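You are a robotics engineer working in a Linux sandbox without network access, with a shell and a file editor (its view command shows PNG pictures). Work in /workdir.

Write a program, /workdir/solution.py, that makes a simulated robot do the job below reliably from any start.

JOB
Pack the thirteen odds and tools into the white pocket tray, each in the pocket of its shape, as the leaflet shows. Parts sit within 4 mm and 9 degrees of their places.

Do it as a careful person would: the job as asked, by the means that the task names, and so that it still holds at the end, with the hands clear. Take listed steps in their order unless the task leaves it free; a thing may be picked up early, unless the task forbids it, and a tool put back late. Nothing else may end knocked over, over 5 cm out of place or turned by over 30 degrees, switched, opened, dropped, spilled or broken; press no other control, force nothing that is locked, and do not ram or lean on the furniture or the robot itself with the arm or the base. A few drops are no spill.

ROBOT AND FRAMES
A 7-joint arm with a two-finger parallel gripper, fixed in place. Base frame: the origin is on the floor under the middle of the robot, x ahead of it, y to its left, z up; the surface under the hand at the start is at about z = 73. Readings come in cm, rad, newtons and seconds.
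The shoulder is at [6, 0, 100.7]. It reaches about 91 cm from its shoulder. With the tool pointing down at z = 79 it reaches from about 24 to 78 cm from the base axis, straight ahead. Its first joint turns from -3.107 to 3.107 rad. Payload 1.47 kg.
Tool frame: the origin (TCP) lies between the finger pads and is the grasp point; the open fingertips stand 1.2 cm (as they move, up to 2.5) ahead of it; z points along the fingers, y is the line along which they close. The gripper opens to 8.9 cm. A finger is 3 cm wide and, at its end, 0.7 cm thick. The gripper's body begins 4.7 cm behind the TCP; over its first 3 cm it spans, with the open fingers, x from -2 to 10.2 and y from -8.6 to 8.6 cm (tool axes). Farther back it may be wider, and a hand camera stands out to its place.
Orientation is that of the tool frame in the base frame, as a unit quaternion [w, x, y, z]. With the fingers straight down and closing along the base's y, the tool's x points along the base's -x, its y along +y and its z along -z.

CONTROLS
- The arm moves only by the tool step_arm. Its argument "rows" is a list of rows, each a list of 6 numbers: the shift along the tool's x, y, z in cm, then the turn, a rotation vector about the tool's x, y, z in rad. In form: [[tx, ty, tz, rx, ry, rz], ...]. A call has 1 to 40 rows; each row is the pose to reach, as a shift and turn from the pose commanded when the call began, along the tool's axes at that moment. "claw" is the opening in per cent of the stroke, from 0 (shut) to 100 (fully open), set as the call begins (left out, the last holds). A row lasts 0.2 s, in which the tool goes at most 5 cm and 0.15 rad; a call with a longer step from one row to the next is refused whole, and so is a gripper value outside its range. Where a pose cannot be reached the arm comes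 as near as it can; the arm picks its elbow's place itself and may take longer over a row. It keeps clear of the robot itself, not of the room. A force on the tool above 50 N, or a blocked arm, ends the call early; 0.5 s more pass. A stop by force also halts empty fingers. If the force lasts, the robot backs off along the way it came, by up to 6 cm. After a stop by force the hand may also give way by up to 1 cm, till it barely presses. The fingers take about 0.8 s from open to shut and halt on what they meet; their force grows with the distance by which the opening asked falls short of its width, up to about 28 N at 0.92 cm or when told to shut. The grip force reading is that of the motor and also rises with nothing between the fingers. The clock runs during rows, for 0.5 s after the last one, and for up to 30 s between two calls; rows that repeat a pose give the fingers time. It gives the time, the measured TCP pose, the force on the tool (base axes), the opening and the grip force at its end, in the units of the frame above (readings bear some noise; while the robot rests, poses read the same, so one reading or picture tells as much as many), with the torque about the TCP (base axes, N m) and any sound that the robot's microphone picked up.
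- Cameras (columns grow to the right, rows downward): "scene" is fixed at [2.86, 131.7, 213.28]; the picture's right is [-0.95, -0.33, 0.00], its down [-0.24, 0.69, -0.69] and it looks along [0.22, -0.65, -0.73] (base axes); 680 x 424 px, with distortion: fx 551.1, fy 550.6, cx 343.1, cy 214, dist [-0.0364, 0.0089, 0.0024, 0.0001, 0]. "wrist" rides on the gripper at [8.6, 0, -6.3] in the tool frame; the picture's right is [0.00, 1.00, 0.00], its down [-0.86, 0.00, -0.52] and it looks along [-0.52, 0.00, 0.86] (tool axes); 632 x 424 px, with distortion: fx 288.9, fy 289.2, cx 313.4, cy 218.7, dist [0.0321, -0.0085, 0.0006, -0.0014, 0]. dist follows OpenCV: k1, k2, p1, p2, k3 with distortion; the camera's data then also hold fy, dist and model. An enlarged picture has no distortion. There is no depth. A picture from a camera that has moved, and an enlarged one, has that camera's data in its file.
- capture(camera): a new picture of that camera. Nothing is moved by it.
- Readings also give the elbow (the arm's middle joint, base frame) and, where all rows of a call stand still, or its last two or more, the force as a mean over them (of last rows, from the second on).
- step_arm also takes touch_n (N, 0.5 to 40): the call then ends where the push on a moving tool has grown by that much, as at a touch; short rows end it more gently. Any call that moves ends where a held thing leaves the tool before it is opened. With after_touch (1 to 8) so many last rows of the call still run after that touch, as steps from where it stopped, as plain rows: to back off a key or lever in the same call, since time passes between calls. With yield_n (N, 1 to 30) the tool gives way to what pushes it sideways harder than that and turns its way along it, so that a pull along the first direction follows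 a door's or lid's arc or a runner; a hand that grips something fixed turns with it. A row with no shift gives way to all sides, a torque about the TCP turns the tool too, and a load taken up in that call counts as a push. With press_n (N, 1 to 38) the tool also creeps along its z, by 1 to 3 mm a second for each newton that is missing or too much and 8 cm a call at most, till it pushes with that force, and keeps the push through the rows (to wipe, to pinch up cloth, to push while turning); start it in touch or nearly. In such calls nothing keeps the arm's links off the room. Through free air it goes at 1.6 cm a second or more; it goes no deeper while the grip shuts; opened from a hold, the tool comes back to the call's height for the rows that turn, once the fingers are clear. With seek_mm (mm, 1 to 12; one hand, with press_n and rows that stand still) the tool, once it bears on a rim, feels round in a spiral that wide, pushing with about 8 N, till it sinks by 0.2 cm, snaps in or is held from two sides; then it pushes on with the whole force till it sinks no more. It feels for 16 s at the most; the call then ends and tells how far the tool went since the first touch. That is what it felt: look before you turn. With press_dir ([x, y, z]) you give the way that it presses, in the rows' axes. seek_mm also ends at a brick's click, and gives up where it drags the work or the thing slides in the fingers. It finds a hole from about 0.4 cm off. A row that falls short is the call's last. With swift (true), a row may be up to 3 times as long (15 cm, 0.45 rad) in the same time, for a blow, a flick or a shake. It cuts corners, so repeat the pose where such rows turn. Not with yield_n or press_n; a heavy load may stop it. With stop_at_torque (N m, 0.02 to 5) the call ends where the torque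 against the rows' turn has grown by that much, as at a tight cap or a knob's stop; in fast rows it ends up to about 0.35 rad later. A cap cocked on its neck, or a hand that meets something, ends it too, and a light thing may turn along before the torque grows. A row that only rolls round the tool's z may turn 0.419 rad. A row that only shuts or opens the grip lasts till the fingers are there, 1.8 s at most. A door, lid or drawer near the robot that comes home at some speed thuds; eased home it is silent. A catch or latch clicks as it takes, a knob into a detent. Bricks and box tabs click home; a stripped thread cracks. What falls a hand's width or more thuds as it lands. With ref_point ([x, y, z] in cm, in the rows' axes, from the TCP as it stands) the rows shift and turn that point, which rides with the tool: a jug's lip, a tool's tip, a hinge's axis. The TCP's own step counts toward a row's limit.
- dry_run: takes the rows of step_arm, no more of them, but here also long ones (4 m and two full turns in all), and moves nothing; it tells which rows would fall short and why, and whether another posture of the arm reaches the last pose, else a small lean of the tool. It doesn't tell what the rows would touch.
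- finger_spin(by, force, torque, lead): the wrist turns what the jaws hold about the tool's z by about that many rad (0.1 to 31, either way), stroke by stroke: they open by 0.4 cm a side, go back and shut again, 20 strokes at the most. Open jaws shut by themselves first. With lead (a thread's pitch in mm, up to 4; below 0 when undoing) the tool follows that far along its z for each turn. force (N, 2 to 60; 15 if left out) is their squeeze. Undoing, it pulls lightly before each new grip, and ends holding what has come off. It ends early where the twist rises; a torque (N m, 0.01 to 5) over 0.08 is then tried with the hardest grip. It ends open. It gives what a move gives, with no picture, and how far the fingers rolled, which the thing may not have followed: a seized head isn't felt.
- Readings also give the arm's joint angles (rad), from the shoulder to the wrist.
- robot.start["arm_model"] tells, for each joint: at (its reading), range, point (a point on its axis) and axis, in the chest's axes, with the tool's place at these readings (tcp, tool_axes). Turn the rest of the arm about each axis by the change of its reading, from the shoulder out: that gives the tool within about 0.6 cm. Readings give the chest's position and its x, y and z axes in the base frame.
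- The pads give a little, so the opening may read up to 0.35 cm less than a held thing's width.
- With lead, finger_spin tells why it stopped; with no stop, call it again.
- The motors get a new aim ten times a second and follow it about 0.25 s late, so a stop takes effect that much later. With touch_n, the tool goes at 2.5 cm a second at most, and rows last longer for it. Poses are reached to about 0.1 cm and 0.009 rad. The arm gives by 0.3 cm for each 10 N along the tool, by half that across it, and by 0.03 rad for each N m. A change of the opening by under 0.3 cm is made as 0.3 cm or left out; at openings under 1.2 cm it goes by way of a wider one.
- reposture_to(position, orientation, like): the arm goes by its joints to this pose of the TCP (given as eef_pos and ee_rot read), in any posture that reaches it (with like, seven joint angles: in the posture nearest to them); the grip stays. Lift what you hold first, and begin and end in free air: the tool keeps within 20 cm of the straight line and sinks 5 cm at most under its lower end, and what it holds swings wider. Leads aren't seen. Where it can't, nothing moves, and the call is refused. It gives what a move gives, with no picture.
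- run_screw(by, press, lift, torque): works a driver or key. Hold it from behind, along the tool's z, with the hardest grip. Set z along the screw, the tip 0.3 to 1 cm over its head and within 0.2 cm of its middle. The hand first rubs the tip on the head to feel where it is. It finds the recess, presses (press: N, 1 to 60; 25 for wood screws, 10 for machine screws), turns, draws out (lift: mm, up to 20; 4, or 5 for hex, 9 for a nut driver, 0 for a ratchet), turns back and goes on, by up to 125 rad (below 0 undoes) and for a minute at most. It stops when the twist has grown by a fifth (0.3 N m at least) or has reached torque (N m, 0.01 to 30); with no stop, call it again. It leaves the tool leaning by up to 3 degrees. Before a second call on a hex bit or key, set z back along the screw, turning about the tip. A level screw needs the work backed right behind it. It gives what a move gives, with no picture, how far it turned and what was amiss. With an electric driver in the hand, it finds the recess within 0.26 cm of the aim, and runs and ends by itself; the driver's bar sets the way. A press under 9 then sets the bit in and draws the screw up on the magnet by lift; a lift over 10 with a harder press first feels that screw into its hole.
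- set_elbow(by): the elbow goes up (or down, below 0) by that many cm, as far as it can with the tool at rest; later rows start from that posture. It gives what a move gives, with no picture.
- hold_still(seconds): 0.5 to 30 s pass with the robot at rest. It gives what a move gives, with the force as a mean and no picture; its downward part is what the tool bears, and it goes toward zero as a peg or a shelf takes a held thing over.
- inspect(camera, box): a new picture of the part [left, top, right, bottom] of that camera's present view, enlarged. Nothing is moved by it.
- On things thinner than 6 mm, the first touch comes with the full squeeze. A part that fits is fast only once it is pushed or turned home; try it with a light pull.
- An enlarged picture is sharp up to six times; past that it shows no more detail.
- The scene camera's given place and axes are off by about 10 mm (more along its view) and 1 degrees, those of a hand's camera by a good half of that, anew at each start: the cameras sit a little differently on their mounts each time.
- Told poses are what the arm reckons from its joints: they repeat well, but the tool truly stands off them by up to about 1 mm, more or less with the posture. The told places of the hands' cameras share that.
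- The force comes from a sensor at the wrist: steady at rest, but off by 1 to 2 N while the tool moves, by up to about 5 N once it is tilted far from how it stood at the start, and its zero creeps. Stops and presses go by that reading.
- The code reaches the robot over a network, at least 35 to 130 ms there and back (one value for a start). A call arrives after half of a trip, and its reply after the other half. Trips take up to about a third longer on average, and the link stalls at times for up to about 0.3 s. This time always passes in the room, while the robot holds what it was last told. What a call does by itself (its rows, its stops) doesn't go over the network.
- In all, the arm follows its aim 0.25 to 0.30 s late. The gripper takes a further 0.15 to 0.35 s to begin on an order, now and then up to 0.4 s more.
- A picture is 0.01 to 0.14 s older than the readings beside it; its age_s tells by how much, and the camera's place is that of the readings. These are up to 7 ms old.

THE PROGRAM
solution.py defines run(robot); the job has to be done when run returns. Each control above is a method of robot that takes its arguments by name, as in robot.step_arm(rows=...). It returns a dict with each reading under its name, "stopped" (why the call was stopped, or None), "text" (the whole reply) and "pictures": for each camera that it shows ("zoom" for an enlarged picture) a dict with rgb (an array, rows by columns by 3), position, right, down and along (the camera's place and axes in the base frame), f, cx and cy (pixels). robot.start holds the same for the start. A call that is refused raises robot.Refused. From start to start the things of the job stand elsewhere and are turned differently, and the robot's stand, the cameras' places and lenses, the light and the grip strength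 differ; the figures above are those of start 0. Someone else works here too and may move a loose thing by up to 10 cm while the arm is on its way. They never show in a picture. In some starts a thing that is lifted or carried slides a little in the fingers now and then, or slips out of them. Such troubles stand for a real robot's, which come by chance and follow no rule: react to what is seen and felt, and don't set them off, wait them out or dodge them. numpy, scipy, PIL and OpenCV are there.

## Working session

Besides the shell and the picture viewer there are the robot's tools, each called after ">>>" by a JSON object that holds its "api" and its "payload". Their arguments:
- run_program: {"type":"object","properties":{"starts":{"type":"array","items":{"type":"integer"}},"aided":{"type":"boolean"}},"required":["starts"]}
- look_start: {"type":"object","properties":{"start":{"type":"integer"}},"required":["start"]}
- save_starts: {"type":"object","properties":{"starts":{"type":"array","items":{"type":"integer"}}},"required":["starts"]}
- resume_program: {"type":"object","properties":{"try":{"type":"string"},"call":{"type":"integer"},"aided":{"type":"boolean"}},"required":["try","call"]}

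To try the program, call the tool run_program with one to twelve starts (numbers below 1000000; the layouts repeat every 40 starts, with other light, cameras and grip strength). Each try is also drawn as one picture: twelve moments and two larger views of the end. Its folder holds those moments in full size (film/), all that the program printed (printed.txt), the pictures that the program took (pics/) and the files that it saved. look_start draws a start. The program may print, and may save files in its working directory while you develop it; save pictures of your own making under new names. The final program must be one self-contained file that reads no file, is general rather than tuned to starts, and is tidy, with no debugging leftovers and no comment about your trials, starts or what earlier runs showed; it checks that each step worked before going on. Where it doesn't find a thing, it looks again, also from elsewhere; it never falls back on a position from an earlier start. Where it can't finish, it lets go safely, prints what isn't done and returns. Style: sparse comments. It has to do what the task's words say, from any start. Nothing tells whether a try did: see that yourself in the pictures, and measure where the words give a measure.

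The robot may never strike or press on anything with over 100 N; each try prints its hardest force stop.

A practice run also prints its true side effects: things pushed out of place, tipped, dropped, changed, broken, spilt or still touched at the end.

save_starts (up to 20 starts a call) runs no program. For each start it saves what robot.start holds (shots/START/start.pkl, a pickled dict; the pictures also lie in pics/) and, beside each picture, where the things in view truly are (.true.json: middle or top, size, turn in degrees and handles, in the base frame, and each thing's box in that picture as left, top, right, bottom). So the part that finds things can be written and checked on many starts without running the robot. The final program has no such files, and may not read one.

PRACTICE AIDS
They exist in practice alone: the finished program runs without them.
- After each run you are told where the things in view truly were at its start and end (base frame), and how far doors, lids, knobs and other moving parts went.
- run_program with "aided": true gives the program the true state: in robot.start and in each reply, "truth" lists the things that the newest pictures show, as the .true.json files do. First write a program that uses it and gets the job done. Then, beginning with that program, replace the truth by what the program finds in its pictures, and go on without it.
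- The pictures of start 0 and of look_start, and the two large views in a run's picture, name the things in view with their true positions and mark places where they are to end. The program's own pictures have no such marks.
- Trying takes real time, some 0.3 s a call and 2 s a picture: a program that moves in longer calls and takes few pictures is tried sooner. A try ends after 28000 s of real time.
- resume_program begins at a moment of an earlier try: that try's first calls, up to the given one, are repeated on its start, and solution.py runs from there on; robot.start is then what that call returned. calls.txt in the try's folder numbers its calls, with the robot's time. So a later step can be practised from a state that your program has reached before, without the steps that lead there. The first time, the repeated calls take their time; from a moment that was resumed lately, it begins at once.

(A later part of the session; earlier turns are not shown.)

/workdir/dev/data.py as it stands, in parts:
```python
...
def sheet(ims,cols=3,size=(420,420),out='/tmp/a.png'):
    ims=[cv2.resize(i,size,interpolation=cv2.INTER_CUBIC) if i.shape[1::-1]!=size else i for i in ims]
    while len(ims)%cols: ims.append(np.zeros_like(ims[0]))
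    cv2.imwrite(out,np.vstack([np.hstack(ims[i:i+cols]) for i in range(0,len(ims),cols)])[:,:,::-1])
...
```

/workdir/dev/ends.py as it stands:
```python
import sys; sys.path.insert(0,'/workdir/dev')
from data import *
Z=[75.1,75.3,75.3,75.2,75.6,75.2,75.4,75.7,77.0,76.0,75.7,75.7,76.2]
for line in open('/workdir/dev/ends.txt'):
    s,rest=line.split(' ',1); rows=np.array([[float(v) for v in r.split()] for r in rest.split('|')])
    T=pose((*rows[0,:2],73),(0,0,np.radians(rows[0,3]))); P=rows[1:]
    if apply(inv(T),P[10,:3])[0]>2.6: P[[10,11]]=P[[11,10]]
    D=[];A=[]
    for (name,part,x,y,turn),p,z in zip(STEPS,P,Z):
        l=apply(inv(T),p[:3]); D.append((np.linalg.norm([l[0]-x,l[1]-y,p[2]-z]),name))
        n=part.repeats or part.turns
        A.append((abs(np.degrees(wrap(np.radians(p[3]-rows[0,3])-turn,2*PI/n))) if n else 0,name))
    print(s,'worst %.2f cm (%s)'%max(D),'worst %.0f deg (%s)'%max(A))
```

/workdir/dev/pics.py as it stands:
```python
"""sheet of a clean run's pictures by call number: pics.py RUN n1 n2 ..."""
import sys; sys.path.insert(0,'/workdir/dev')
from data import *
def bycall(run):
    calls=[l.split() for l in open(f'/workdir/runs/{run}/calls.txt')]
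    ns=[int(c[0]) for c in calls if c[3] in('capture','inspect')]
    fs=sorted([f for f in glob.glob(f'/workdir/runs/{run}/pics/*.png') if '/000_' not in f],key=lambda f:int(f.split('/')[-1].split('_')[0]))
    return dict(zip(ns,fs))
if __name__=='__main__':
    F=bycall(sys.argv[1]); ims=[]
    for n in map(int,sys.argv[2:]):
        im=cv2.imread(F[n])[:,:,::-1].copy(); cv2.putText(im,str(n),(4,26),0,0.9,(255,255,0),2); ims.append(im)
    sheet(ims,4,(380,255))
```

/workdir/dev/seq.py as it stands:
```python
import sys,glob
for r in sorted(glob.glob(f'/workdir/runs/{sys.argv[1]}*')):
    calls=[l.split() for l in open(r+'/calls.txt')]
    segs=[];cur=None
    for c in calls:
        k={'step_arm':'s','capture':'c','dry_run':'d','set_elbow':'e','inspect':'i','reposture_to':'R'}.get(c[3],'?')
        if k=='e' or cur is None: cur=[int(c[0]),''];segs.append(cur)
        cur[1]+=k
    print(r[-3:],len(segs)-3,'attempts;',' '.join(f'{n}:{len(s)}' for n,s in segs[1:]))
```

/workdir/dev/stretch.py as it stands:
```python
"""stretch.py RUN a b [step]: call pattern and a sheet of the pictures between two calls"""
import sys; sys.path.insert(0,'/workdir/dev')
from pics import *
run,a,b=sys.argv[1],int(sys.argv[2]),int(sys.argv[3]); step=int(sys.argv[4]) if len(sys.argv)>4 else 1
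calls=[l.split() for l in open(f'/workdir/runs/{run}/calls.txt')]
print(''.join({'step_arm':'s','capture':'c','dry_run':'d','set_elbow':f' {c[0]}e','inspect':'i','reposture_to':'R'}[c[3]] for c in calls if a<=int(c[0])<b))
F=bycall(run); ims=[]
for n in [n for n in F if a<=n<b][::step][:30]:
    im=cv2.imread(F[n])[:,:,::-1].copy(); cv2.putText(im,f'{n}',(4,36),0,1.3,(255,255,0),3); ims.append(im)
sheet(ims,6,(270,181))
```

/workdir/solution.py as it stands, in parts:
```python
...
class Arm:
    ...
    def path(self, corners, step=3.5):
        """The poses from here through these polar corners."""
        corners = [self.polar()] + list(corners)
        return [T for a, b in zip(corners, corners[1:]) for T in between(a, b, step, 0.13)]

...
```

>>> {"api": "run_program", "payload": {"starts": [362,363,364,365,366,367,368,369,370,371]}}

```text
start 362: the program ran to its end; ended at 525 s after 421 calls; force stops 0; side effects: none; picture: runs/067_start362/film.png
truly, at the start (base frame, cm): white pocket tray middle [45.5, -16.4, 74.1], turned -90.0 degrees; green screwdriver middle [53.9, 18.2, 74.2], turned 18.0 degrees; short red brush middle [35.6, -46.0, 73.9], turned -86.0 degrees; blue marker middle [36.4, 21.7, 74.0], turned 47.0 degrees; porcelain fuse holder middle [60.6, -36.5, 74.2], turned -115.0 degrees; orange timer middle [69.8, -52.6, 74.5], turned -72.0 degrees; round black buzzer middle [63.0, -15.6, 74.0], turned 78.0 degrees; white phone charger middle [28.2, -1.7, 74.4], turned 14.0 degrees; yellow transformer middle [45.0, -39.3, 74.8], turned 138.0 degrees; dark red scent bottle middle [32.8, 10.4, 76.4], turned -173.0 degrees; teal block battery middle [52.6, 9.1, 75.4], turned 2.0 degrees; tall blue capacitor middle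 [27.1, 20.2, 75.1], turned -71.0 degrees; tall blue capacitor middle [30.5, -20.7, 75.1], turned -121.0 degrees; round silver motor middle [26.6, -15.3, 75.6], turned -102.0 degrees; stub aerial middle [36.5, 32.0, 76.5], turned -90.0 degrees; radio front shell middle [52.5, 37.0, 75.2], turned -90.0 degrees
truly, at the end (base frame, cm): white pocket tray middle [45.5, -16.4, 74.1], turned -90.0 degrees; green screwdriver middle [37.3, -10.3, 75.1], turned -89.0 degrees; short red brush middle [41.5, -23.4, 75.3], turned -90.0 degrees; blue marker middle [41.4, -8.9, 75.3], turned -90.0 degrees; porcelain fuse holder middle [37.3, -26.0, 75.2], turned -90.0 degrees; orange timer middle [46.8, -5.6, 75.6], turned 0.0 degrees; round black buzzer middle [46.8, -12.9, 75.2], turned 63.0 degrees; white phone charger middle [46.8, -20.4, 75.4], turned -90.0 degrees; yellow transformer middle [46.7, -27.6, 75.7], turned -90.0 degrees; dark red scent bottle middle [52.9, -5.5, 77.0], turned -90.0 degrees; teal block battery middle [52.9, -11.3, 76.0], turned 0.0 degrees; tall blue capacitor middle [53.0, -21.7, 75.7], turned -90.0 degrees; tall blue capacitor middle [52.9, -16.4, 75.7], turned -88.0 degrees; round silver motor middle [53.0, -27.6, 76.2], turned -101.0 degrees; leaflet middle [80.1, -20.8, 86.3], turned -85.0 degrees

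start 363: the program ran to its end; ended at 507 s after 401 calls; force stops 0; side effects: none; picture: runs/067_start363/film.png
truly, at the start (base frame, cm): white pocket tray middle [43.1, 26.5, 74.1], turned -49.0 degrees; green screwdriver middle [21.5, 44.3, 74.2], turned 145.0 degrees; short red brush middle [83.5, 9.9, 73.9], turned 160.0 degrees; blue marker middle [36.1, 56.7, 74.0], turned -14.0 degrees; porcelain fuse holder middle [64.7, 1.5, 74.2], turned 74.0 degrees; orange timer middle [55.9, -9.6, 74.5], turned -59.0 degrees; round black buzzer middle [72.6, 21.0, 74.0], turned -98.0 degrees; white phone charger middle [37.5, 7.2, 74.4], turned -57.0 degrees; yellow transformer middle [71.2, 12.5, 74.8], turned -146.0 degrees; dark red scent bottle middle [51.0, 44.3, 76.4], turned 160.0 degrees; teal block battery middle [18.5, 25.9, 75.4], turned -73.0 degrees; tall blue capacitor middle [32.6, 45.6, 75.1], turned -50.0 degrees; tall blue capacitor middle [58.5, 32.6, 75.1], turned -128.0 degrees; round silver motor middle [14.4, 29.9, 75.6], turned -125.0 degrees
truly, at the end (base frame, cm): white pocket tray middle [43.1, 26.5, 74.1], turned -49.0 degrees; green screwdriver middle [32.9, 25.6, 75.1], turned -49.0 degrees; short red brush middle [44.8, 18.6, 75.3], turned -48.0 degrees; blue marker middle [35.1, 29.4, 75.3], turned -49.0 degrees; porcelain fuse holder middle [43.3, 14.1, 75.2], turned 132.0 degrees; orange timer middle [36.9, 35.4, 75.6], turned -48.0 degrees; round black buzzer middle [41.7, 30.0, 75.2], turned -101.0 degrees; white phone charger middle [46.6, 24.4, 75.4], turned -49.0 degrees; yellow transformer middle [51.4, 19.0, 75.7], turned 131.0 degrees; dark red scent bottle middle [41.3, 39.7, 77.0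], turned 131.0 degrees; teal block battery middle [45.3, 35.3, 76.0], turned 41.0 degrees; tall blue capacitor middle [52.2, 27.6, 75.7], turned -48.0 degrees; tall blue capacitor middle [48.6, 31.4, 75.7], turned 133.0 degrees; round silver motor middle [56.1, 23.0, 76.2], turned -128.0 degrees; leaflet middle [66.5, 52.2, 86.3], turned -38.0 degrees; stub aerial middle [6.7, 52.0, 76.5], turned -45.0 degrees

start 364: the program ran to its end; ended at 538 s after 430 calls; force stops 0; side effects: none; picture: runs/067_start364/film.png
truly, at the start (base frame, cm): white pocket tray middle [52.6, 34.4, 74.1], turned -44.0 degrees; green screwdriver middle [31.9, 63.1, 74.2], turned -136.0 degrees; short red brush middle [67.5, 17.2, 73.9], turned -130.0 degrees; blue marker middle [34.0, 51.0, 74.0], turned 140.0 degrees; porcelain fuse holder middle [41.0, 20.4, 74.2], turned -5.0 degrees; orange timer middle [78.2, 17.7, 74.5], turned -17.0 degrees; round black buzzer middle [58.0, 11.2, 74.0], turned -52.0 degrees; white phone charger middle [18.1, 41.2, 74.4], turned 49.0 degrees; yellow transformer middle [67.0, 2.1, 74.8], turned -120.0 degrees; dark red scent bottle middle [60.4, 51.6, 76.4], turned -4.0 degrees; teal block battery middle [51.1, 59.1, 75.4], turned -74.0 degrees; tall blue capacitor middle [22.0, 36.1, 75.1], turned 155.0 degrees; tall blue capacitor middle [52.9, 8.2, 75.1], turned -29.0 degrees; round silver motor middle [26.5, 43.2, 75.6], turned 117.0 degrees
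truly, at the end (base frame, cm): white pocket tray middle [52.6, 34.4, 74.1], turned -44.0 degrees; green screwdriver middle [42.8, 32.5, 75.1], turned -44.0 degrees; short red brush middle [55.0, 26.7, 75.3], turned -44.0 degrees; blue marker middle [44.4, 36.7, 75.3], turned -44.0 degrees; porcelain fuse holder middle [53.9, 22.0, 75.2], turned 136.0 degrees; orange timer middle [45.6, 42.6, 75.6], turned -14.0 degrees; round black buzzer middle [50.9, 37.7, 75.2], turned -50.0 degrees; white phone charger middle [56.4, 32.6, 75.4], turned -43.0 degrees; yellow transformer middle [61.6, 27.6, 75.7], turned -44.0 degrees; dark red scent bottle middle [49.7, 47.3, 77.0], turned -44.0 degrees; teal block battery middle [54.0, 43.3, 76.0], turned 46.0 degrees; tall blue capacitor middle [61.5, 36.2, 75.7], turned 136.0 degrees; tall blue capacitor middle [57.8, 39.7, 75.7], turned -42.0 degrees; round silver motor middle [65.9, 32.0, 76.2], turned 118.0 degrees; leaflet middle [79.6, 54.0, 86.3], turned -48.0 degrees

start 365: the program ran to its end; ended at 566 s after 430 calls; force stops 0; side effects: none; picture: runs/067_start365/film.png
truly, at the start (base frame, cm): white pocket tray middle [52.1, 26.1, 74.1], turned -48.0 degrees; green screwdriver middle [19.1, 46.2, 74.2], turned -139.0 degrees; short red brush middle [73.3, -8.6, 73.9], turned 55.0 degrees; blue marker middle [21.9, 35.7, 74.0], turned 120.0 degrees; porcelain fuse holder middle [71.2, -2.6, 74.2], turned -139.0 degrees; orange timer middle [68.5, 11.6, 74.5], turned 78.0 degrees; round black buzzer middle [84.1, 16.9, 74.0], turned 144.0 degrees; white phone charger middle [35.1, 44.7, 74.4], turned 78.0 degrees; yellow transformer middle [57.9, 0.7, 74.8], turned 55.0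 degrees; dark red scent bottle middle [43.7, 48.2, 76.4], turned -48.0 degrees; teal block battery middle [34.7, 56.3, 75.4], turned -140.0 degrees; tall blue capacitor middle [27.3, 25.8, 75.1], turned 165.0 degrees; tall blue capacitor middle [88.7, 6.6, 75.1], turned 179.0 degrees; round silver motor middle [39.4, 12.2, 75.6], turned -66.0 degrees; stub aerial middle [13.8, 52.0, 76.5], turned -45.0 degrees
truly, at the end (base frame, cm): white pocket tray middle [52.1, 26.1, 74.1], turned -48.0 degrees; green screwdriver middle [42.1, 25.0, 75.2], turned -48.0 degrees; short red brush middle [53.8, 18.4, 75.3], turned -48.0 degrees; blue marker middle [44.1, 29.0, 75.3], turned -48.0 degrees; porcelain fuse holder middle [52.4, 13.6, 75.2], turned 132.0 degrees; orange timer middle [45.7, 34.9, 75.6], turned 73.0 degrees; round black buzzer middle [50.5, 29.5, 75.2], turned 141.0 degrees; white phone charger middle [55.6, 24.1, 75.4], turned -48.0 degrees; yellow transformer middle [60.5, 18.6, 75.7], turned 132.0 degrees; dark red scent bottle middle [50.2, 39.2, 77.0], turned -48.0 degrees; teal block battery middle [54.1, 35.0, 76.0], turned 42.0 degrees; tall blue capacitor middle [61.1, 27.3, 75.7], turned 131.0 degrees; tall blue capacitor middle [57.6, 31.0, 75.7], turned 127.0 degrees; round silver motor middle [65.1, 22.8, 76.2], turned -70.0 degrees; leaflet middle [85.4, 40.8, 86.3], turned -50.0 degrees; stub aerial middle [13.8, 52.0, 76.5], turned -45.0 degrees

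start 366: the program ran to its end; ended at 527 s after 411 calls; force stops 0; side effects: none; picture: runs/067_start366/film.png
truly, at the start (base frame, cm): white pocket tray middle [34.9, 38.1, 74.1], turned -48.0 degrees; green screwdriver middle [10.5, 61.8, 74.2], turned -146.0 degrees; short red brush middle [69.9, 34.5, 73.9], turned 180.0 degrees; blue marker middle [46.2, 53.9, 74.0], turned 118.0 degrees; porcelain fuse holder middle [69.3, 20.6, 74.2], turned 40.0 degrees; orange timer middle [84.2, 38.4, 74.5], turned 121.0 degrees; round black buzzer middle [49.7, 15.3, 74.0], turned -69.0 degrees; white phone charger middle [50.2, 61.9, 74.4], turned 73.0 degrees; yellow transformer middle [56.4, 41.8, 74.8], turned 152.0 degrees; dark red scent bottle middle [54.6, 54.4, 76.4], turned -23.0 degrees; teal block battery middle [15.2, 54.2, 75.4], turned 37.0 degrees; tall blue capacitor middle [33.5, 63.6, 75.1], turned 94.0 degrees; tall blue capacitor middle [63.1, 13.4, 75.1], turned -29.0 degrees; round silver motor middle [8.2, 50.7, 75.6], turned -138.0 degrees
truly, at the end (base frame, cm): white pocket tray middle [34.9, 38.1, 74.1], turned -48.0 degrees; green screwdriver middle [24.7, 37.2, 75.1], turned -49.0 degrees; short red brush middle [36.6, 30.2, 75.3], turned -48.0 degrees; blue marker middle [26.9, 41.0, 75.3], turned -48.0 degrees; porcelain fuse holder middle [35.1, 25.6, 75.2], turned 132.0 degrees; orange timer middle [28.6, 47.0, 75.6], turned -108.0 degrees; round black buzzer middle [33.5, 41.6, 75.2], turned -83.0 degrees; white phone charger middle [38.4, 36.0, 75.4], turned -48.0 degrees; yellow transformer middle [43.2, 30.6, 75.7], turned 132.0 degrees; dark red scent bottle middle [33.1, 51.2, 77.0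], turned -48.0 degrees; teal block battery middle [36.9, 46.9, 76.0], turned 42.0 degrees; tall blue capacitor middle [43.8, 39.2, 75.7], turned 133.0 degrees; tall blue capacitor middle [40.4, 43.1, 75.7], turned -48.0 degrees; round silver motor middle [47.8, 34.6, 76.2], turned -142.0 degrees; stub aerial middle [3.2, 69.6, 76.5], turned -45.0 degrees

start 367: the program ran to its end; ended at 567 s after 440 calls; force stops 0; side effects: none; picture: runs/067_start367/film.png
truly, at the start (base frame, cm): white pocket tray middle [53.0, 41.9, 74.1], turned 125.0 degrees; green screwdriver middle [9.2, 54.6, 74.2], turned -177.0 degrees; short red brush middle [78.1, 21.8, 73.9], turned 95.0 degrees; blue marker middle [39.8, 65.4, 74.0], turned -69.0 degrees; porcelain fuse holder middle [61.9, 9.1, 74.2], turned -142.0 degrees; orange timer middle [38.9, 22.6, 74.5], turned 34.0 degrees; round black buzzer middle [52.1, 7.3, 74.0], turned 36.0 degrees; white phone charger middle [30.6, 52.6, 74.4], turned -94.0 degrees; yellow transformer middle [50.7, 15.4, 74.8], turned 114.0 degrees; dark red scent bottle middle [30.9, 33.8, 76.4], turned 46.0 degrees; teal block battery middle [26.0, 40.8, 75.4], turned 153.0 degrees; tall blue capacitor middle [20.4, 53.0, 75.1], turned 144.0 degrees; tall blue capacitor middle [65.8, 5.9, 75.1], turned 11.0 degrees; round silver motor middle [26.3, 60.7, 75.6], turned -105.0 degrees
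truly, at the end (base frame, cm): white pocket tray middle [53.0, 41.9, 74.1], turned 125.0 degrees; green screwdriver middle [63.3, 41.7, 75.1], turned 125.0 degrees; short red brush middle [52.1, 49.9, 75.3], turned 125.0 degrees; blue marker middle [60.7, 38.1, 75.3], turned 126.0 degrees; porcelain fuse holder middle [54.2, 54.3, 75.2], turned -55.0 degrees; orange timer middle [58.4, 32.4, 75.6], turned 35.0 degrees; round black buzzer middle [54.1, 38.4, 75.2], turned 41.0 degrees; white phone charger middle [49.8, 44.5, 75.4], turned 126.0 degrees; yellow transformer middle [45.6, 50.3, 75.7], turned 125.0 degrees; dark red scent bottle middle [53.4, 28.6, 77.0], turned 125.0 degrees; teal block battery middle [50.1, 33.3, 76.0], turned -145.0 degrees; tall blue capacitor middle [44.0, 41.9, 75.7], turned 124.0 degrees; tall blue capacitor middle [47.0, 37.6, 75.7], turned -52.0 degrees; round silver motor middle [40.5, 46.8, 76.2], turned -100.0 degrees; leaflet middle [69.2, 64.0, 86.3], turned -37.0 degrees

start 368: the program ran to its end; ended at 514 s after 409 calls; force stops 0; side effects: none; picture: runs/067_start368/film.png
truly, at the start (base frame, cm): white pocket tray middle [43.5, 35.0, 74.1], turned -45.0 degrees; green screwdriver middle [25.0, 54.9, 74.2], turned -54.0 degrees; short red brush middle [68.4, 13.2, 73.9], turned 46.0 degrees; blue marker middle [53.9, 47.8, 74.0], turned 122.0 degrees; porcelain fuse holder middle [53.3, 9.0, 74.2], turned 168.0 degrees; orange timer middle [64.3, 36.7, 74.5], turned 30.0 degrees; round black buzzer middle [60.1, 21.7, 74.0], turned 114.0 degrees; white phone charger middle [15.4, 52.6, 74.4], turned 168.0 degrees; yellow transformer middle [75.6, 24.9, 74.8], turned -28.0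 degrees; dark red scent bottle middle [42.7, 60.5, 76.4], turned -21.0 degrees; teal block battery middle [19.3, 32.9, 75.4], turned 50.0 degrees; tall blue capacitor middle [12.2, 46.1, 75.1], turned 172.0 degrees; tall blue capacitor middle [30.9, 23.4, 75.1], turned 77.0 degrees; round silver motor middle [33.1, 60.7, 75.6], turned -52.0 degrees
truly, at the end (base frame, cm): white pocket tray middle [43.5, 35.0, 74.1], turned -45.0 degrees; green screwdriver middle [33.6, 33.4, 75.2], turned -45.0 degrees; short red brush middle [45.7, 27.1, 75.3], turned -45.0 degrees; blue marker middle [35.4, 37.4, 75.3], turned -45.0 degrees; porcelain fuse holder middle [44.4, 22.5, 75.2], turned 135.0 degrees; orange timer middle [36.7, 43.5, 75.6], turned 45.0 degrees; round black buzzer middle [41.9, 38.3, 75.2], turned 114.0 degrees; white phone charger middle [47.2, 33.0, 75.4], turned -45.0 degrees; yellow transformer middle [52.3, 27.9, 75.7], turned -45.0 degrees; dark red scent bottle middle [40.9, 47.9, 77.0], turned -45.0 degrees; teal block battery middle [45.0, 44.0, 76.0], turned 45.0 degrees; tall blue capacitor middle [48.7, 40.3, 75.7], turned 136.0 degrees; tall blue capacitor middle [52.4, 36.5, 75.7], turned 134.0 degrees; round silver motor middle [56.6, 32.3, 76.2], turned -52.0 degrees; leaflet middle [60.2, 62.3, 86.3], turned -45.0 degrees

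start 369: the program ran to its end; ended at 504 s after 407 calls; force stops 0; side effects: none; picture: runs/067_start369/film.png
truly, at the start (base frame, cm): white pocket tray middle [43.6, 35.2, 74.1], turned -51.0 degrees; green screwdriver middle [29.8, 70.2, 74.2], turned 46.0 degrees; short red brush middle [56.3, 7.2, 73.9], turned -140.0 degrees; blue marker middle [27.0, 51.9, 74.0], turned 178.0 degrees; porcelain fuse holder middle [56.5, 17.8, 74.2], turned 50.0 degrees; orange timer middle [62.1, 2.0, 74.5], turned -177.0 degrees; round black buzzer middle [65.0, 26.3, 74.0], turned -159.0 degrees; white phone charger middle [22.0, 32.9, 74.4], turned 47.0 degrees; yellow transformer middle [44.4, 11.6, 74.8], turned -61.0 degrees; dark red scent bottle middle [16.7, 59.0, 76.4], turned 78.0 degrees; teal block battery middle [38.7, 59.3, 75.4], turned -154.0 degrees; tall blue capacitor middle [34.8, 65.7, 75.1], turned 6.0 degrees; tall blue capacitor middle [38.3, 16.5, 75.1], turned 102.0 degrees; round silver motor middle [30.5, 22.0, 75.6], turned -46.0 degrees; stub aerial middle [3.2, 62.6, 76.5], turned -45.0 degrees
truly, at the end (base frame, cm): white pocket tray middle [43.6, 35.2, 74.1], turned -51.0 degrees; green screwdriver middle [33.4, 34.8, 75.1], turned -51.0 degrees; short red brush middle [45.0, 27.3, 75.3], turned -51.0 degrees; blue marker middle [35.7, 38.5, 75.3], turned -51.0 degrees; porcelain fuse holder middle [43.3, 22.7, 75.2], turned 129.0 degrees; orange timer middle [37.6, 44.3, 75.6], turned -140.0 degrees; round black buzzer middle [42.3, 38.8, 75.2], turned -150.0 degrees; white phone charger middle [47.0, 33.0, 75.4], turned -51.0 degrees; yellow transformer middle [51.6, 27.3, 75.7], turned -50.0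 degrees; dark red scent bottle middle [42.3, 48.4, 77.0], turned 129.0 degrees; teal block battery middle [46.0, 44.0, 76.0], turned 39.0 degrees; tall blue capacitor middle [49.3, 40.0, 75.7], turned -51.0 degrees; tall blue capacitor middle [52.6, 36.0, 75.7], turned 132.0 degrees; round silver motor middle [56.4, 31.3, 76.2], turned -52.0 degrees; leaflet middle [70.0, 54.6, 86.3], turned -34.0 degrees

start 370: the program ran to its end; ended at 601 s after 450 calls; force stops 0; side effects: none; picture: runs/067_start370/film.png
truly, at the start (base frame, cm): white pocket tray middle [34.3, 37.3, 74.1], turned 43.0 degrees; green screwdriver middle [15.0, 55.5, 74.2], turned 162.0 degrees; short red brush middle [57.8, 7.0, 73.9], turned -173.0 degrees; blue marker middle [23.9, 66.9, 74.0], turned 72.0 degrees; porcelain fuse holder middle [47.0, 10.0, 74.2], turned 41.0 degrees; orange timer middle [72.2, 21.7, 74.5], turned 177.0 degrees; round black buzzer middle [46.2, 23.0, 74.0], turned -122.0 degrees; white phone charger middle [7.6, 48.7, 74.4], turned -101.0 degrees; yellow transformer middle [38.7, 16.9, 74.8], turned -73.0 degrees; dark red scent bottle middle [55.2, 30.6, 76.4], turned -57.0 degrees; teal block battery middle [32.1, 57.9, 75.4], turned 177.0 degrees; tall blue capacitor middle [45.4, 58.8, 75.1], turned 83.0 degrees; tall blue capacitor middle [58.5, 22.9, 75.1], turned -58.0 degrees; round silver motor middle [26.9, 55.7, 75.6], turned -105.0 degrees; stub aerial middle [-0.4, 66.1, 76.5], turned -45.0 degrees; brass thumb nut middle [-11.0, 68.2, 73.7], turned -45.0 degrees
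truly, at the end (base frame, cm): white pocket tray middle [34.3, 37.3, 74.1], turned 43.0 degrees; green screwdriver middle [35.4, 27.1, 75.1], turned 42.0 degrees; short red brush middle [42.2, 39.1, 75.3], turned 43.0 degrees; blue marker middle [31.6, 29.3, 75.3], turned 43.0 degrees; porcelain fuse holder middle [46.9, 37.7, 75.2], turned 43.0 degrees; orange timer middle [25.6, 30.9, 75.6], turned -168.0 degrees; round black buzzer middle [30.9, 35.9, 75.2], turned -124.0 degrees; white phone charger middle [36.5, 40.9, 75.4], turned 43.0 degrees; yellow transformer middle [41.7, 45.7, 75.7], turned -137.0 degrees; dark red scent bottle middle [21.2, 35.3, 77.0], turned -137.0 degrees; teal block battery middle [25.5, 39.2, 76.0], turned 133.0 degrees; tall blue capacitor middle [33.1, 46.3, 75.7], turned 42.0 degrees; tall blue capacitor middle [29.3, 42.7, 75.7], turned -135.0 degrees; round silver motor middle [37.6, 50.3, 76.2], turned -107.0 degrees; leaflet middle [58.1, 68.1, 86.3], turned -43.0 degrees

start 371: the program ran to its end; ended at 539 s after 421 calls; force stops 0; side effects: none; picture: runs/067_start371/film.png
truly, at the start (base frame, cm): white pocket tray middle [47.4, 22.4, 74.1], turned -48.0 degrees; green screwdriver middle [31.9, 55.9, 74.2], turned 89.0 degrees; short red brush middle [70.9, 23.1, 73.9], turned -53.0 degrees; blue marker middle [17.4, 42.6, 74.0], turned -45.0 degrees; porcelain fuse holder middle [38.8, 6.0, 74.2], turned -50.0 degrees; orange timer middle [57.1, 0.2, 74.5], turned 129.0 degrees; round black buzzer middle [67.0, -0.1, 74.0], turned 173.0 degrees; white phone charger middle [26.3, 20.3, 74.4], turned 155.0 degrees; yellow transformer middle [74.2, 8.8, 74.8], turned -81.0 degrees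; dark red scent bottle middle [39.3, 46.1, 76.4], turned -158.0 degrees; teal block battery middle [24.7, 31.7, 75.4], turned -107.0 degrees; tall blue capacitor middle [7.4, 40.4, 75.1], turned 72.0 degrees; tall blue capacitor middle [77.5, 2.3, 75.1], turned -158.0 degrees; round silver motor middle [21.6, 26.4, 75.6], turned -122.0 degrees
truly, at the end (base frame, cm): white pocket tray middle [47.4, 22.4, 74.1], turned -48.0 degrees; green screwdriver middle [37.3, 21.5, 75.1], turned -47.0 degrees; short red brush middle [49.2, 14.6, 75.3], turned -48.0 degrees; blue marker middle [39.4, 25.2, 75.3], turned -47.0 degrees; porcelain fuse holder middle [47.8, 9.9, 75.2], turned -47.0 degrees; orange timer middle [41.1, 31.2, 75.6], turned 133.0 degrees; round black buzzer middle [46.0, 25.8, 75.2], turned 170.0 degrees; white phone charger middle [51.0, 20.3, 75.4], turned -48.0 degrees; yellow transformer middle [55.9, 15.0, 75.7], turned -48.0 degrees; dark red scent bottle middle [45.4, 35.6, 77.0], turned 132.0 degrees; teal block battery middle [49.4, 31.2, 76.0], turned 42.0 degrees; tall blue capacitor middle [56.5, 23.5, 75.7], turned 133.0 degrees; tall blue capacitor middle [52.9, 27.5, 75.7], turned 133.0 degrees; round silver motor middle [60.4, 19.2, 76.2], turned -125.0 degrees; leaflet middle [71.6, 47.7, 86.3], turned -38.0 degrees
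```

```bash
cd /workdir; cat >> dev/ends.txt <<'E'
362 45.5 -16.4 74.1 -90|37.3 -10.3 75.1 -89|41.5 -23.4 75.3 -90|41.4 -8.9 75.3 -90|37.3 -26.0 75.2 -90|46.8 -5.6 75.6 0|46.8 -12.9 75.2 63|46.8 -20.4 75.4 -90|46.7 -27.6 75.7 -90|52.9 -5.5 77.0 -90|52.9 -11.3 76.0 0|53.0 -21.7 75.7 -90|52.9 -16.4 75.7 -88|53.0 -27.6 76.2 -101
363 43.1 26.5 74.1 -49|32.9 25.6 75.1 -49|44.8 18.6 75.3 -48|35.1 29.4 75.3 -49|43.3 14.1 75.2 132|36.9 35.4 75.6 -48|41.7 30.0 75.2 -101|46.6 24.4 75.4 -49|51.4 19.0 75.7 131|41.3 39.7 77.0 131|45.3 35.3 76.0 41|52.2 27.6 75.7 -48|48.6 31.4 75.7 133|56.1 23.0 76.2 -128
364 52.6 34.4 74.1 -44|42.8 32.5 75.1 -44|55.0 26.7 75.3 -44|44.4 36.7 75.3 -44|53.9 22.0 75.2 136|45.6 42.6 75.6 -14|50.9 37.7 75.2 -50|56.4 32.6 75.4 -43|61.6 27.6 75.7 -44|49.7 47.3 77.0 -44|54.0 43.3 76.0 46|61.5 36.2 75.7 136|57.8 39.7 75.7 -42|65.9 32.0 76.2 118
365 52.1 26.1 74.1 -48|42.1 25.0 75.2 -48|53.8 18.4 75.3 -48|44.1 29.0 75.3 -48|52.4 13.6 75.2 132|45.7 34.9 75.6 73|50.5 29.5 75.2 141|55.6 24.1 75.4 -48|60.5 18.6 75.7 132|50.2 39.2 77.0 -48|54.1 35.0 76.0 42|61.1 27.3 75.7 131|57.6 31.0 75.7 127|65.1 22.8 76.2 -70
366 34.9 38.1 74.1 -48|24.7 37.2 75.1 -49|36.6 30.2 75.3 -48|26.9 41.0 75.3 -48|35.1 25.6 75.2 132|28.6 47.0 75.6 -108|33.5 41.6 75.2 -83|38.4 36.0 75.4 -48|43.2 30.6 75.7 132|33.1 51.2 77.0 -48|36.9 46.9 76.0 42|43.8 39.2 75.7 133|40.4 43.1 75.7 -48|47.8 34.6 76.2 -142
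367 53.0 41.9 74.1 125|63.3 41.7 75.1 125|52.1 49.9 75.3 125|60.7 38.1 75.3 126|54.2 54.3 75.2 -55|58.4 32.4 75.6 35|54.1 38.4 75.2 41|49.8 44.5 75.4 126|45.6 50.3 75.7 125|53.4 28.6 77.0 125|50.1 33.3 76.0 -145|44.0 41.9 75.7 124|47.0 37.6 75.7 -52|40.5 46.8 76.2 -100
368 43.5 35.0 74.1 -45|33.6 33.4 75.2 -45|45.7 27.1 75.3 -45|35.4 37.4 75.3 -45|44.4 22.5 75.2 135|36.7 43.5 75.6 45|41.9 38.3 75.2 114|47.2 33.0 75.4 -45|52.3 27.9 75.7 -45|40.9 47.9 77.0 -45|45.0 44.0 76.0 45|48.7 40.3 75.7 136|52.4 36.5 75.7 134|56.6 32.3 76.2 -52
369 43.6 35.2 74.1 -51|33.4 34.8 75.1 -51|45.0 27.3 75.3 -51|35.7 38.5 75.3 -51|43.3 22.7 75.2 129|37.6 44.3 75.6 -140|42.3 38.8 75.2 -150|47.0 33.0 75.4 -51|51.6 27.3 75.7 -50|42.3 48.4 77.0 129|46.0 44.0 76.0 39|49.3 40.0 75.7 -51|52.6 36.0 75.7 132|56.4 31.3 76.2 -52
370 34.3 37.3 74.1 43|35.4 27.1 75.1 42|42.2 39.1 75.3 43|31.6 29.3 75.3 43|46.9 37.7 75.2 43|25.6 30.9 75.6 -168|30.9 35.9 75.2 -124|36.5 40.9 75.4 43|41.7 45.7 75.7 -137|21.2 35.3 77.0 -137|25.5 39.2 76.0 133|33.1 46.3 75.7 42|29.3 42.7 75.7 -135|37.6 50.3 76.2 -107
371 47.4 22.4 74.1 -48|37.3 21.5 75.1 -47|49.2 14.6 75.3 -48|39.4 25.2 75.3 -47|47.8 9.9 75.2 -47|41.1 31.2 75.6 133|46.0 25.8 75.2 170|51.0 20.3 75.4 -48|55.9 15.0 75.7 -48|45.4 35.6 77.0 132|49.4 31.2 76.0 42|56.5 23.5 75.7 133|52.9 27.5 75.7 133|60.4 19.2 76.2 -125
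E
python dev/ends.py | tail -10; python dev/seq.py 067; wc -c runs/067_*/printed.txt | tail -11; for r in runs/067_*; do cmp $r/solution.py solution.py; done
python - <<'E'
import sys; sys.path.insert(0,'/workdir/dev')
from pics import *
ims=[]
for s in range(362,372):
    F=bycall(f'067_start{s}'); im=cv2.imread(F[max(F)])[:,:,::-1].copy(); cv2.putText(im,str(s),(4,30),0,1,(255,255,0),2); ims.append(im)
sheet(ims,4,(440,295))
E
```

```text
362 worst 0.14 cm (second capacitor) worst 2 deg (first capacitor)
363 worst 0.22 cm (fuse holder) worst 2 deg (first capacitor)
364 worst 0.23 cm (screwdriver) worst 2 deg (first capacitor)
365 worst 0.18 cm (charger) worst 5 deg (first capacitor)
366 worst 0.20 cm (screwdriver) worst 1 deg (second capacitor)
367 worst 0.20 cm (battery) worst 3 deg (first capacitor)
368 worst 0.15 cm (screwdriver) worst 1 deg (first capacitor)
369 worst 0.19 cm (second capacitor) worst 3 deg (second capacitor)
370 worst 0.19 cm (screwdriver) worst 2 deg (first capacitor)
371 worst 0.17 cm (motor) worst 1 deg (second capacitor)
362 15 attempts; 2:2 4:24 28:27 55:27 82:25 107:26 133:29 162:9 171:25 196:29 225:25 250:34 284:29 313:34 347:41 388:27 415:7
363 14 attempts; 2:2 4:24 28:27 55:25 80:27 107:26 133:32 165:25 190:29 219:26 245:30 275:31 306:31 337:31 368:27 395:7
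364 16 attempts; 2:2 4:24 28:27 55:25 80:25 105:28 133:32 165:9 174:26 200:32 232:27 259:30 289:31 320:32 352:16 368:31 399:25 424:7
365 15 attempts; 2:2 4:24 28:25 53:26 79:27 106:26 132:30 162:28 190:30 220:28 248:29 277:32 309:32 341:20 361:35 396:28 424:7
366 15 attempts; 2:2 4:24 28:28 56:27 83:25 108:28 136:30 166:9 175:25 200:29 229:25 254:32 286:29 315:33 348:30 378:27 405:7
367 15 attempts; 2:2 4:24 28:27 55:27 82:24 106:25 131:25 156:32 188:27 215:39 254:27 281:34 315:31 346:32 378:31 409:25 434:7
368 14 attempts; 2:2 4:24 28:27 55:27 82:25 107:25 132:30 162:26 188:31 219:27 246:30 276:31 307:34 341:34 375:28 403:7
369 14 attempts; 2:2 4:24 28:27 55:27 82:25 107:25 132:32 164:25 189:31 220:27 247:34 281:30 311:31 342:32 374:27 401:7
370 16 attempts; 2:2 4:24 28:25 53:26 79:18 97:18 115:28 143:28 171:33 204:25 229:33 262:25 287:41 328:29 357:30 387:31 418:26 444:7
371 14 attempts; 2:2 4:33 37:25 62:25 87:28 115:28 143:31 174:27 201:31 232:27 259:33 292:29 321:33 354:34 388:27 415:7
0 runs/067_start362/printed.txt
0 runs/067_start363/printed.txt
0 runs/067_start364/printed.txt
0 runs/067_start365/printed.txt
0 runs/067_start366/printed.txt
0 runs/067_start367/printed.txt
0 runs/067_start368/printed.txt
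0 runs/067_start369/printed.txt
0 runs/067_start370/printed.txt
0 runs/067_start371/printed.txt
0 total
```

View /tmp/a.png

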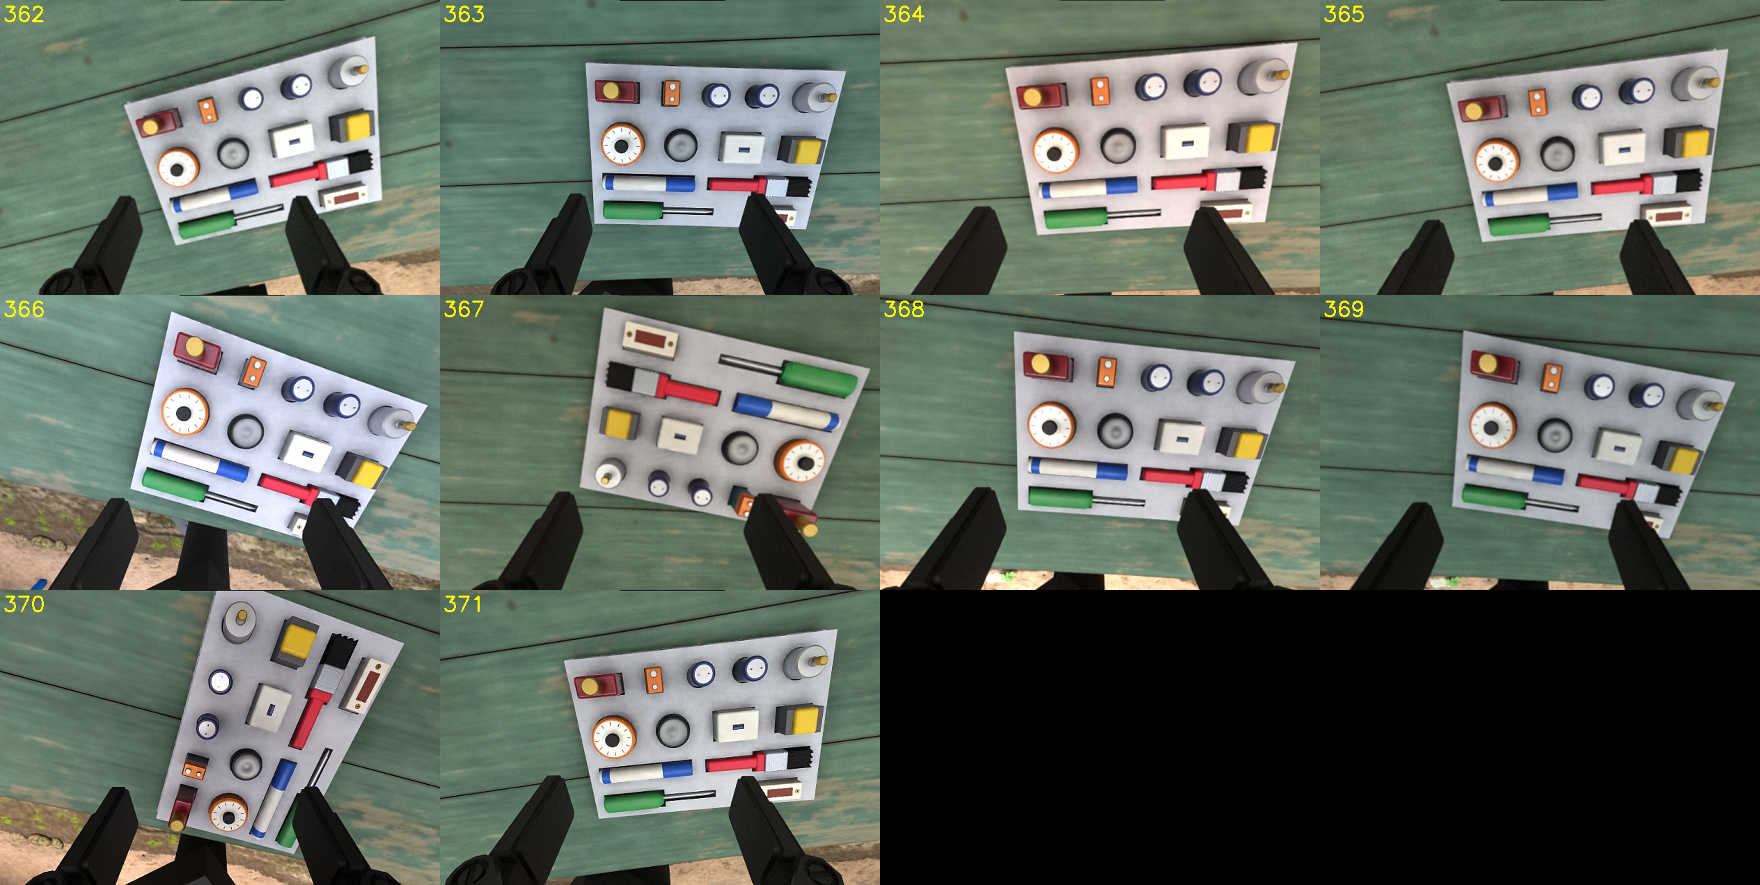

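```bash
cd /workdir && python - <<'E'
import sys; sys.path.insert(0,'/workdir/dev')
from pics import *
ims=[]
for s,a,b in ((362,162,182),(364,165,185),(366,166,186),(364,352,378),(365,341,372)):
    F=bycall(f'067_start{s}')
    calls=[l.split() for l in open(f'/workdir/runs/067_start{s}/calls.txt')]
    print(s,''.join({'step_arm':'s','capture':'c','dry_run':'d','set_elbow':f' {c[0]}e','inspect':'i','reposture_to':'R'}[c[3]] for c in calls if a<=int(c[0])<b+20))
    row=[]
    for n in [n for n in F if a<=n<b+15][:7]:
        im=cv2.imread(F[n])[:,:,::-1].copy(); cv2.putText(im,f'{s} {n}',(4,40),0,1.4,(255,255,0),3); row.append(im)
    ims+=row+[np.zeros_like(row[0])]*(7-len(row))
sheet(ims,7,(250,168))
E
cp /tmp/a.png /tmp/b.png; python dev/stretch.py 067_start370 79 143; cp /tmp/a.png /tmp/c.png; python dev/stretch.py 067_start367 82 131; python -c "
import cv2,numpy as np
cv2.imwrite('/tmp/a.png',np.vstack([cv2.imread('/tmp/c.png'),cv2.imread('/tmp/a.png')]))"
```

```text
362  162eddscdsci 171eddscscssscsdscscsssscdsc 196eddsci
364  165eddscdsci 174eddscscssscsdscscssssscdsc 200eddsc
366  166eddscdsci 175eddscscssscsdscscsssscdsc 200eddsci
364  352eddscidscscsssss 368eddsciddscscssscsdscscsssscdsc
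365  341eddsciddscscssscdsss 361edscddsciddscscssscsdscscsssssc
 79eddscscssscdssdsss 97edscddscscssscdsss 115edscddscscssscsdscscsssscdsc
 82edddscscssscdssdscscssss 106eddscscssscsdscscsssscdsc
```

View /tmp/b.png

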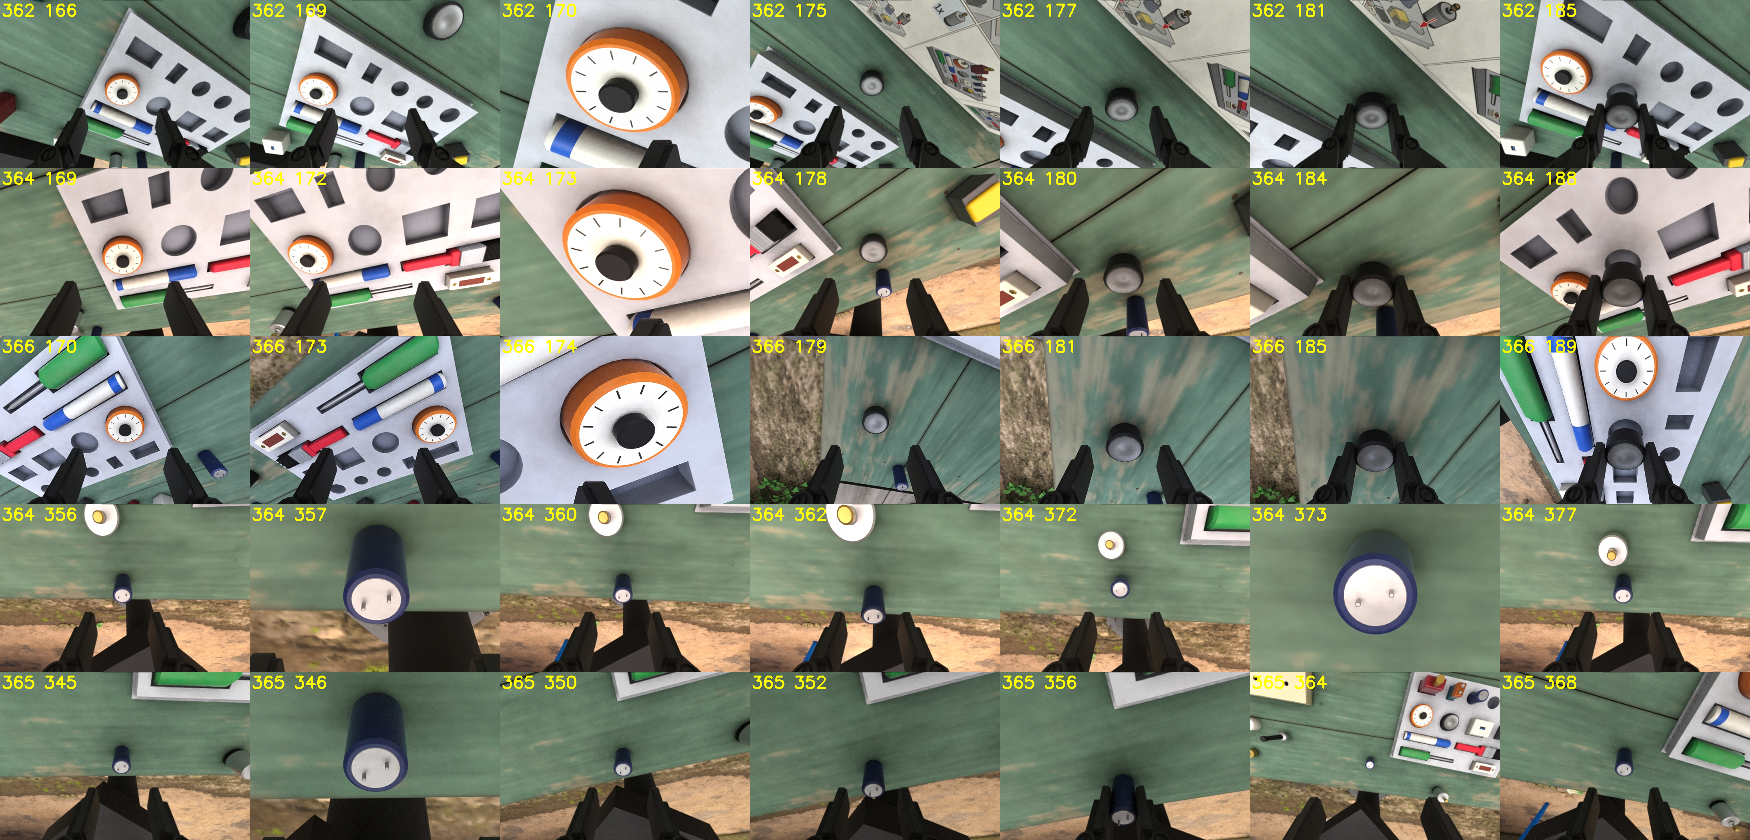

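View /tmp/a.png

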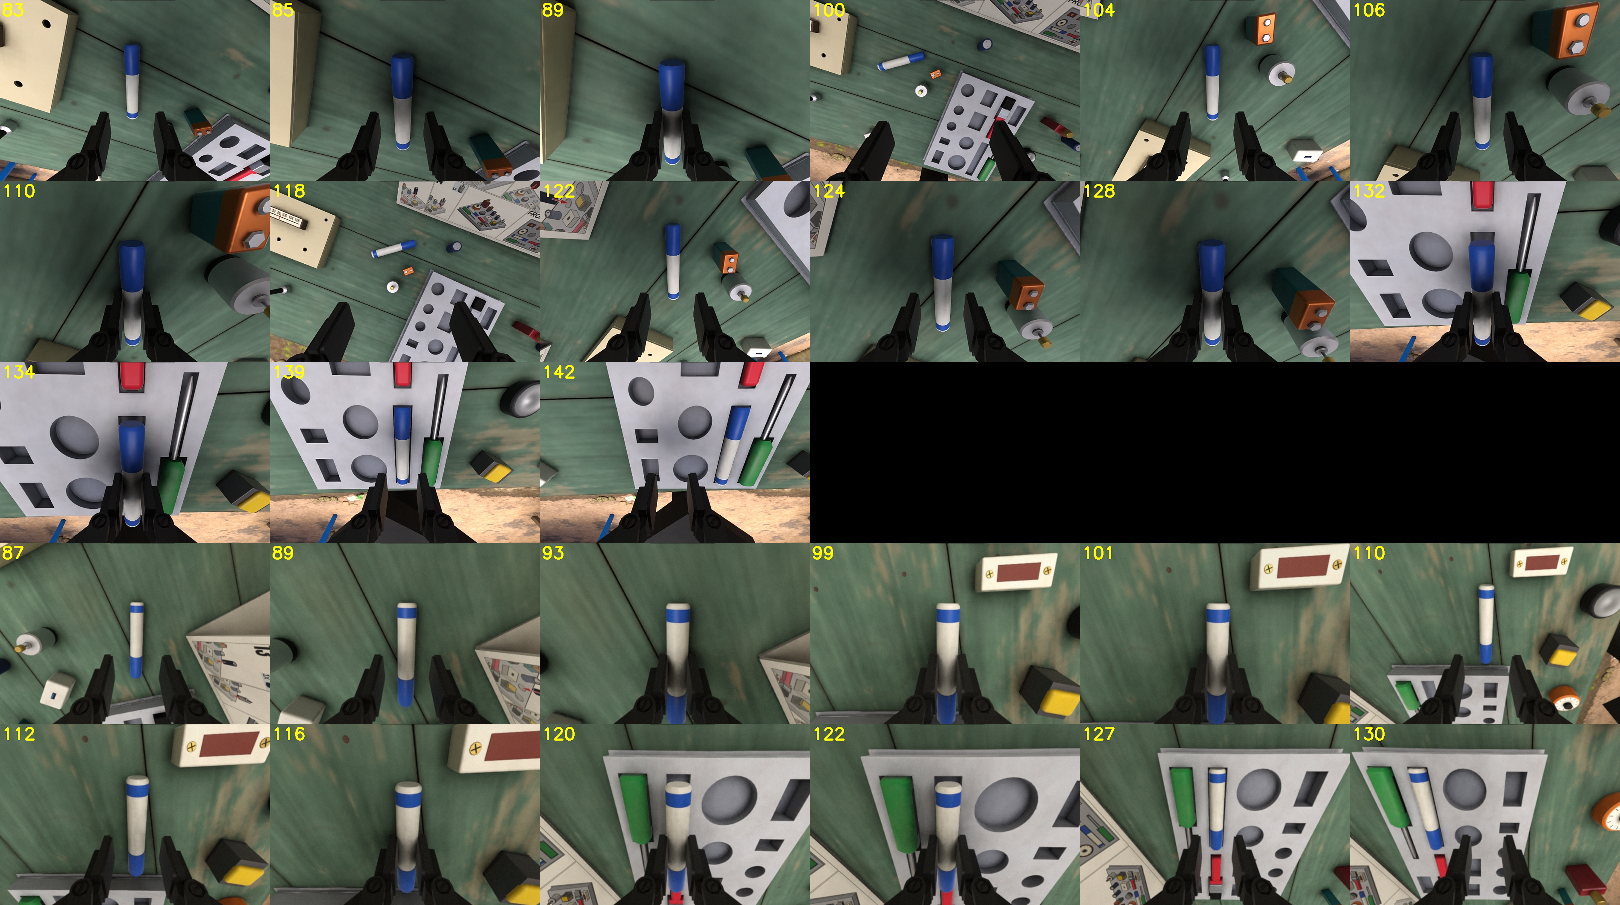

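```bash
cd /workdir; cmp solution.py dev/sol_067.py && echo same; sed -n 1,16p solution.py; grep -nE "^\s*(import|from) " solution.py; grep -nE "#" solution.py | grep -v -- "-----" | cut -c1-170; grep -nE "print\(|open\(|trace|truth|sleep" solution.py | cut -c1-150; tail -4 solution.py
```

```text
same
"""Packs thirteen odds and tools into the pocket tray, in the leaflet's order. Lengths are in cm."""
import copy
import functools
import itertools

import cv2
import numpy as np
from scipy.ndimage import gaussian_filter, maximum_filter
from scipy.optimize import least_squares
from scipy.spatial import ConvexHull
from scipy.spatial.transform import Rotation

PI = np.pi
UP = np.array([0.0, 0.0, 1.0])
SHOULDER = np.array([6.0, 0.0, 100.7])

2:import copy
3:import functools
4:import itertools
6:import cv2
7:import numpy as np
8:from scipy.ndimage import gaussian_filter, maximum_filter
9:from scipy.optimize import least_squares
10:from scipy.spatial import ConvexHull
11:from scipy.spatial.transform import Rotation
116:            stout = np.sort(np.ptp(points, axis=0))[1] > 0.5  # thin shafts glint, so their edges mislead
185:# How each material looks on faces that point sideways, and on those that point up.
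284:# The leaflet and its stand; the frame lies in the middle of the sheet's foot, x toward its back.
392:# The stub aerial is no part of the job, but stands high and is easily knocked over.
397:# The leaflet's steps: name, part, and its pocket's x, y and turn on the tray.
1548:# Dark parts look smaller than they are, so the one side that shows between the fingers seems too far off.
1903:            # a leaning hand has to let go higher up, and the marker rolls if it falls far
1966:                    item.lose()  # the fingertips met nothing
2004:        if turn:  # a part that is swung into line also slides along the pads
2068:                raised = max(raised, 0.1)  # fingers on a round part's shoulder would wedge it against the floor
2084:                    arm.rise(0.03 * (arm.push - free + 1))  # fingertips that bear on the tray drag it as they open
2172:        item.marks_read &= item.part.kind != "drum"  # a round part may have turned between the pads
616:def footprint(shape, T):
1317:        outlines = [footprint(shape, T) for shape, T in self.things() if isinstance(shape, Part)]
1318:        outlines.append(footprint(TRAY_BULK, self.tray))
1390:            cv2.fillConvexPoly(taken, footprint(shape, T), 1)
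2224:            print(f"Broke off: {step.__name__}", *(item.name for item in items), f"({error})")
2231:            print("Not done: the tray can't be made out, so nothing is packed.")
2240:            print("Not done:", ", ".join(left))


def run(robot):
    Job(robot).run()
```

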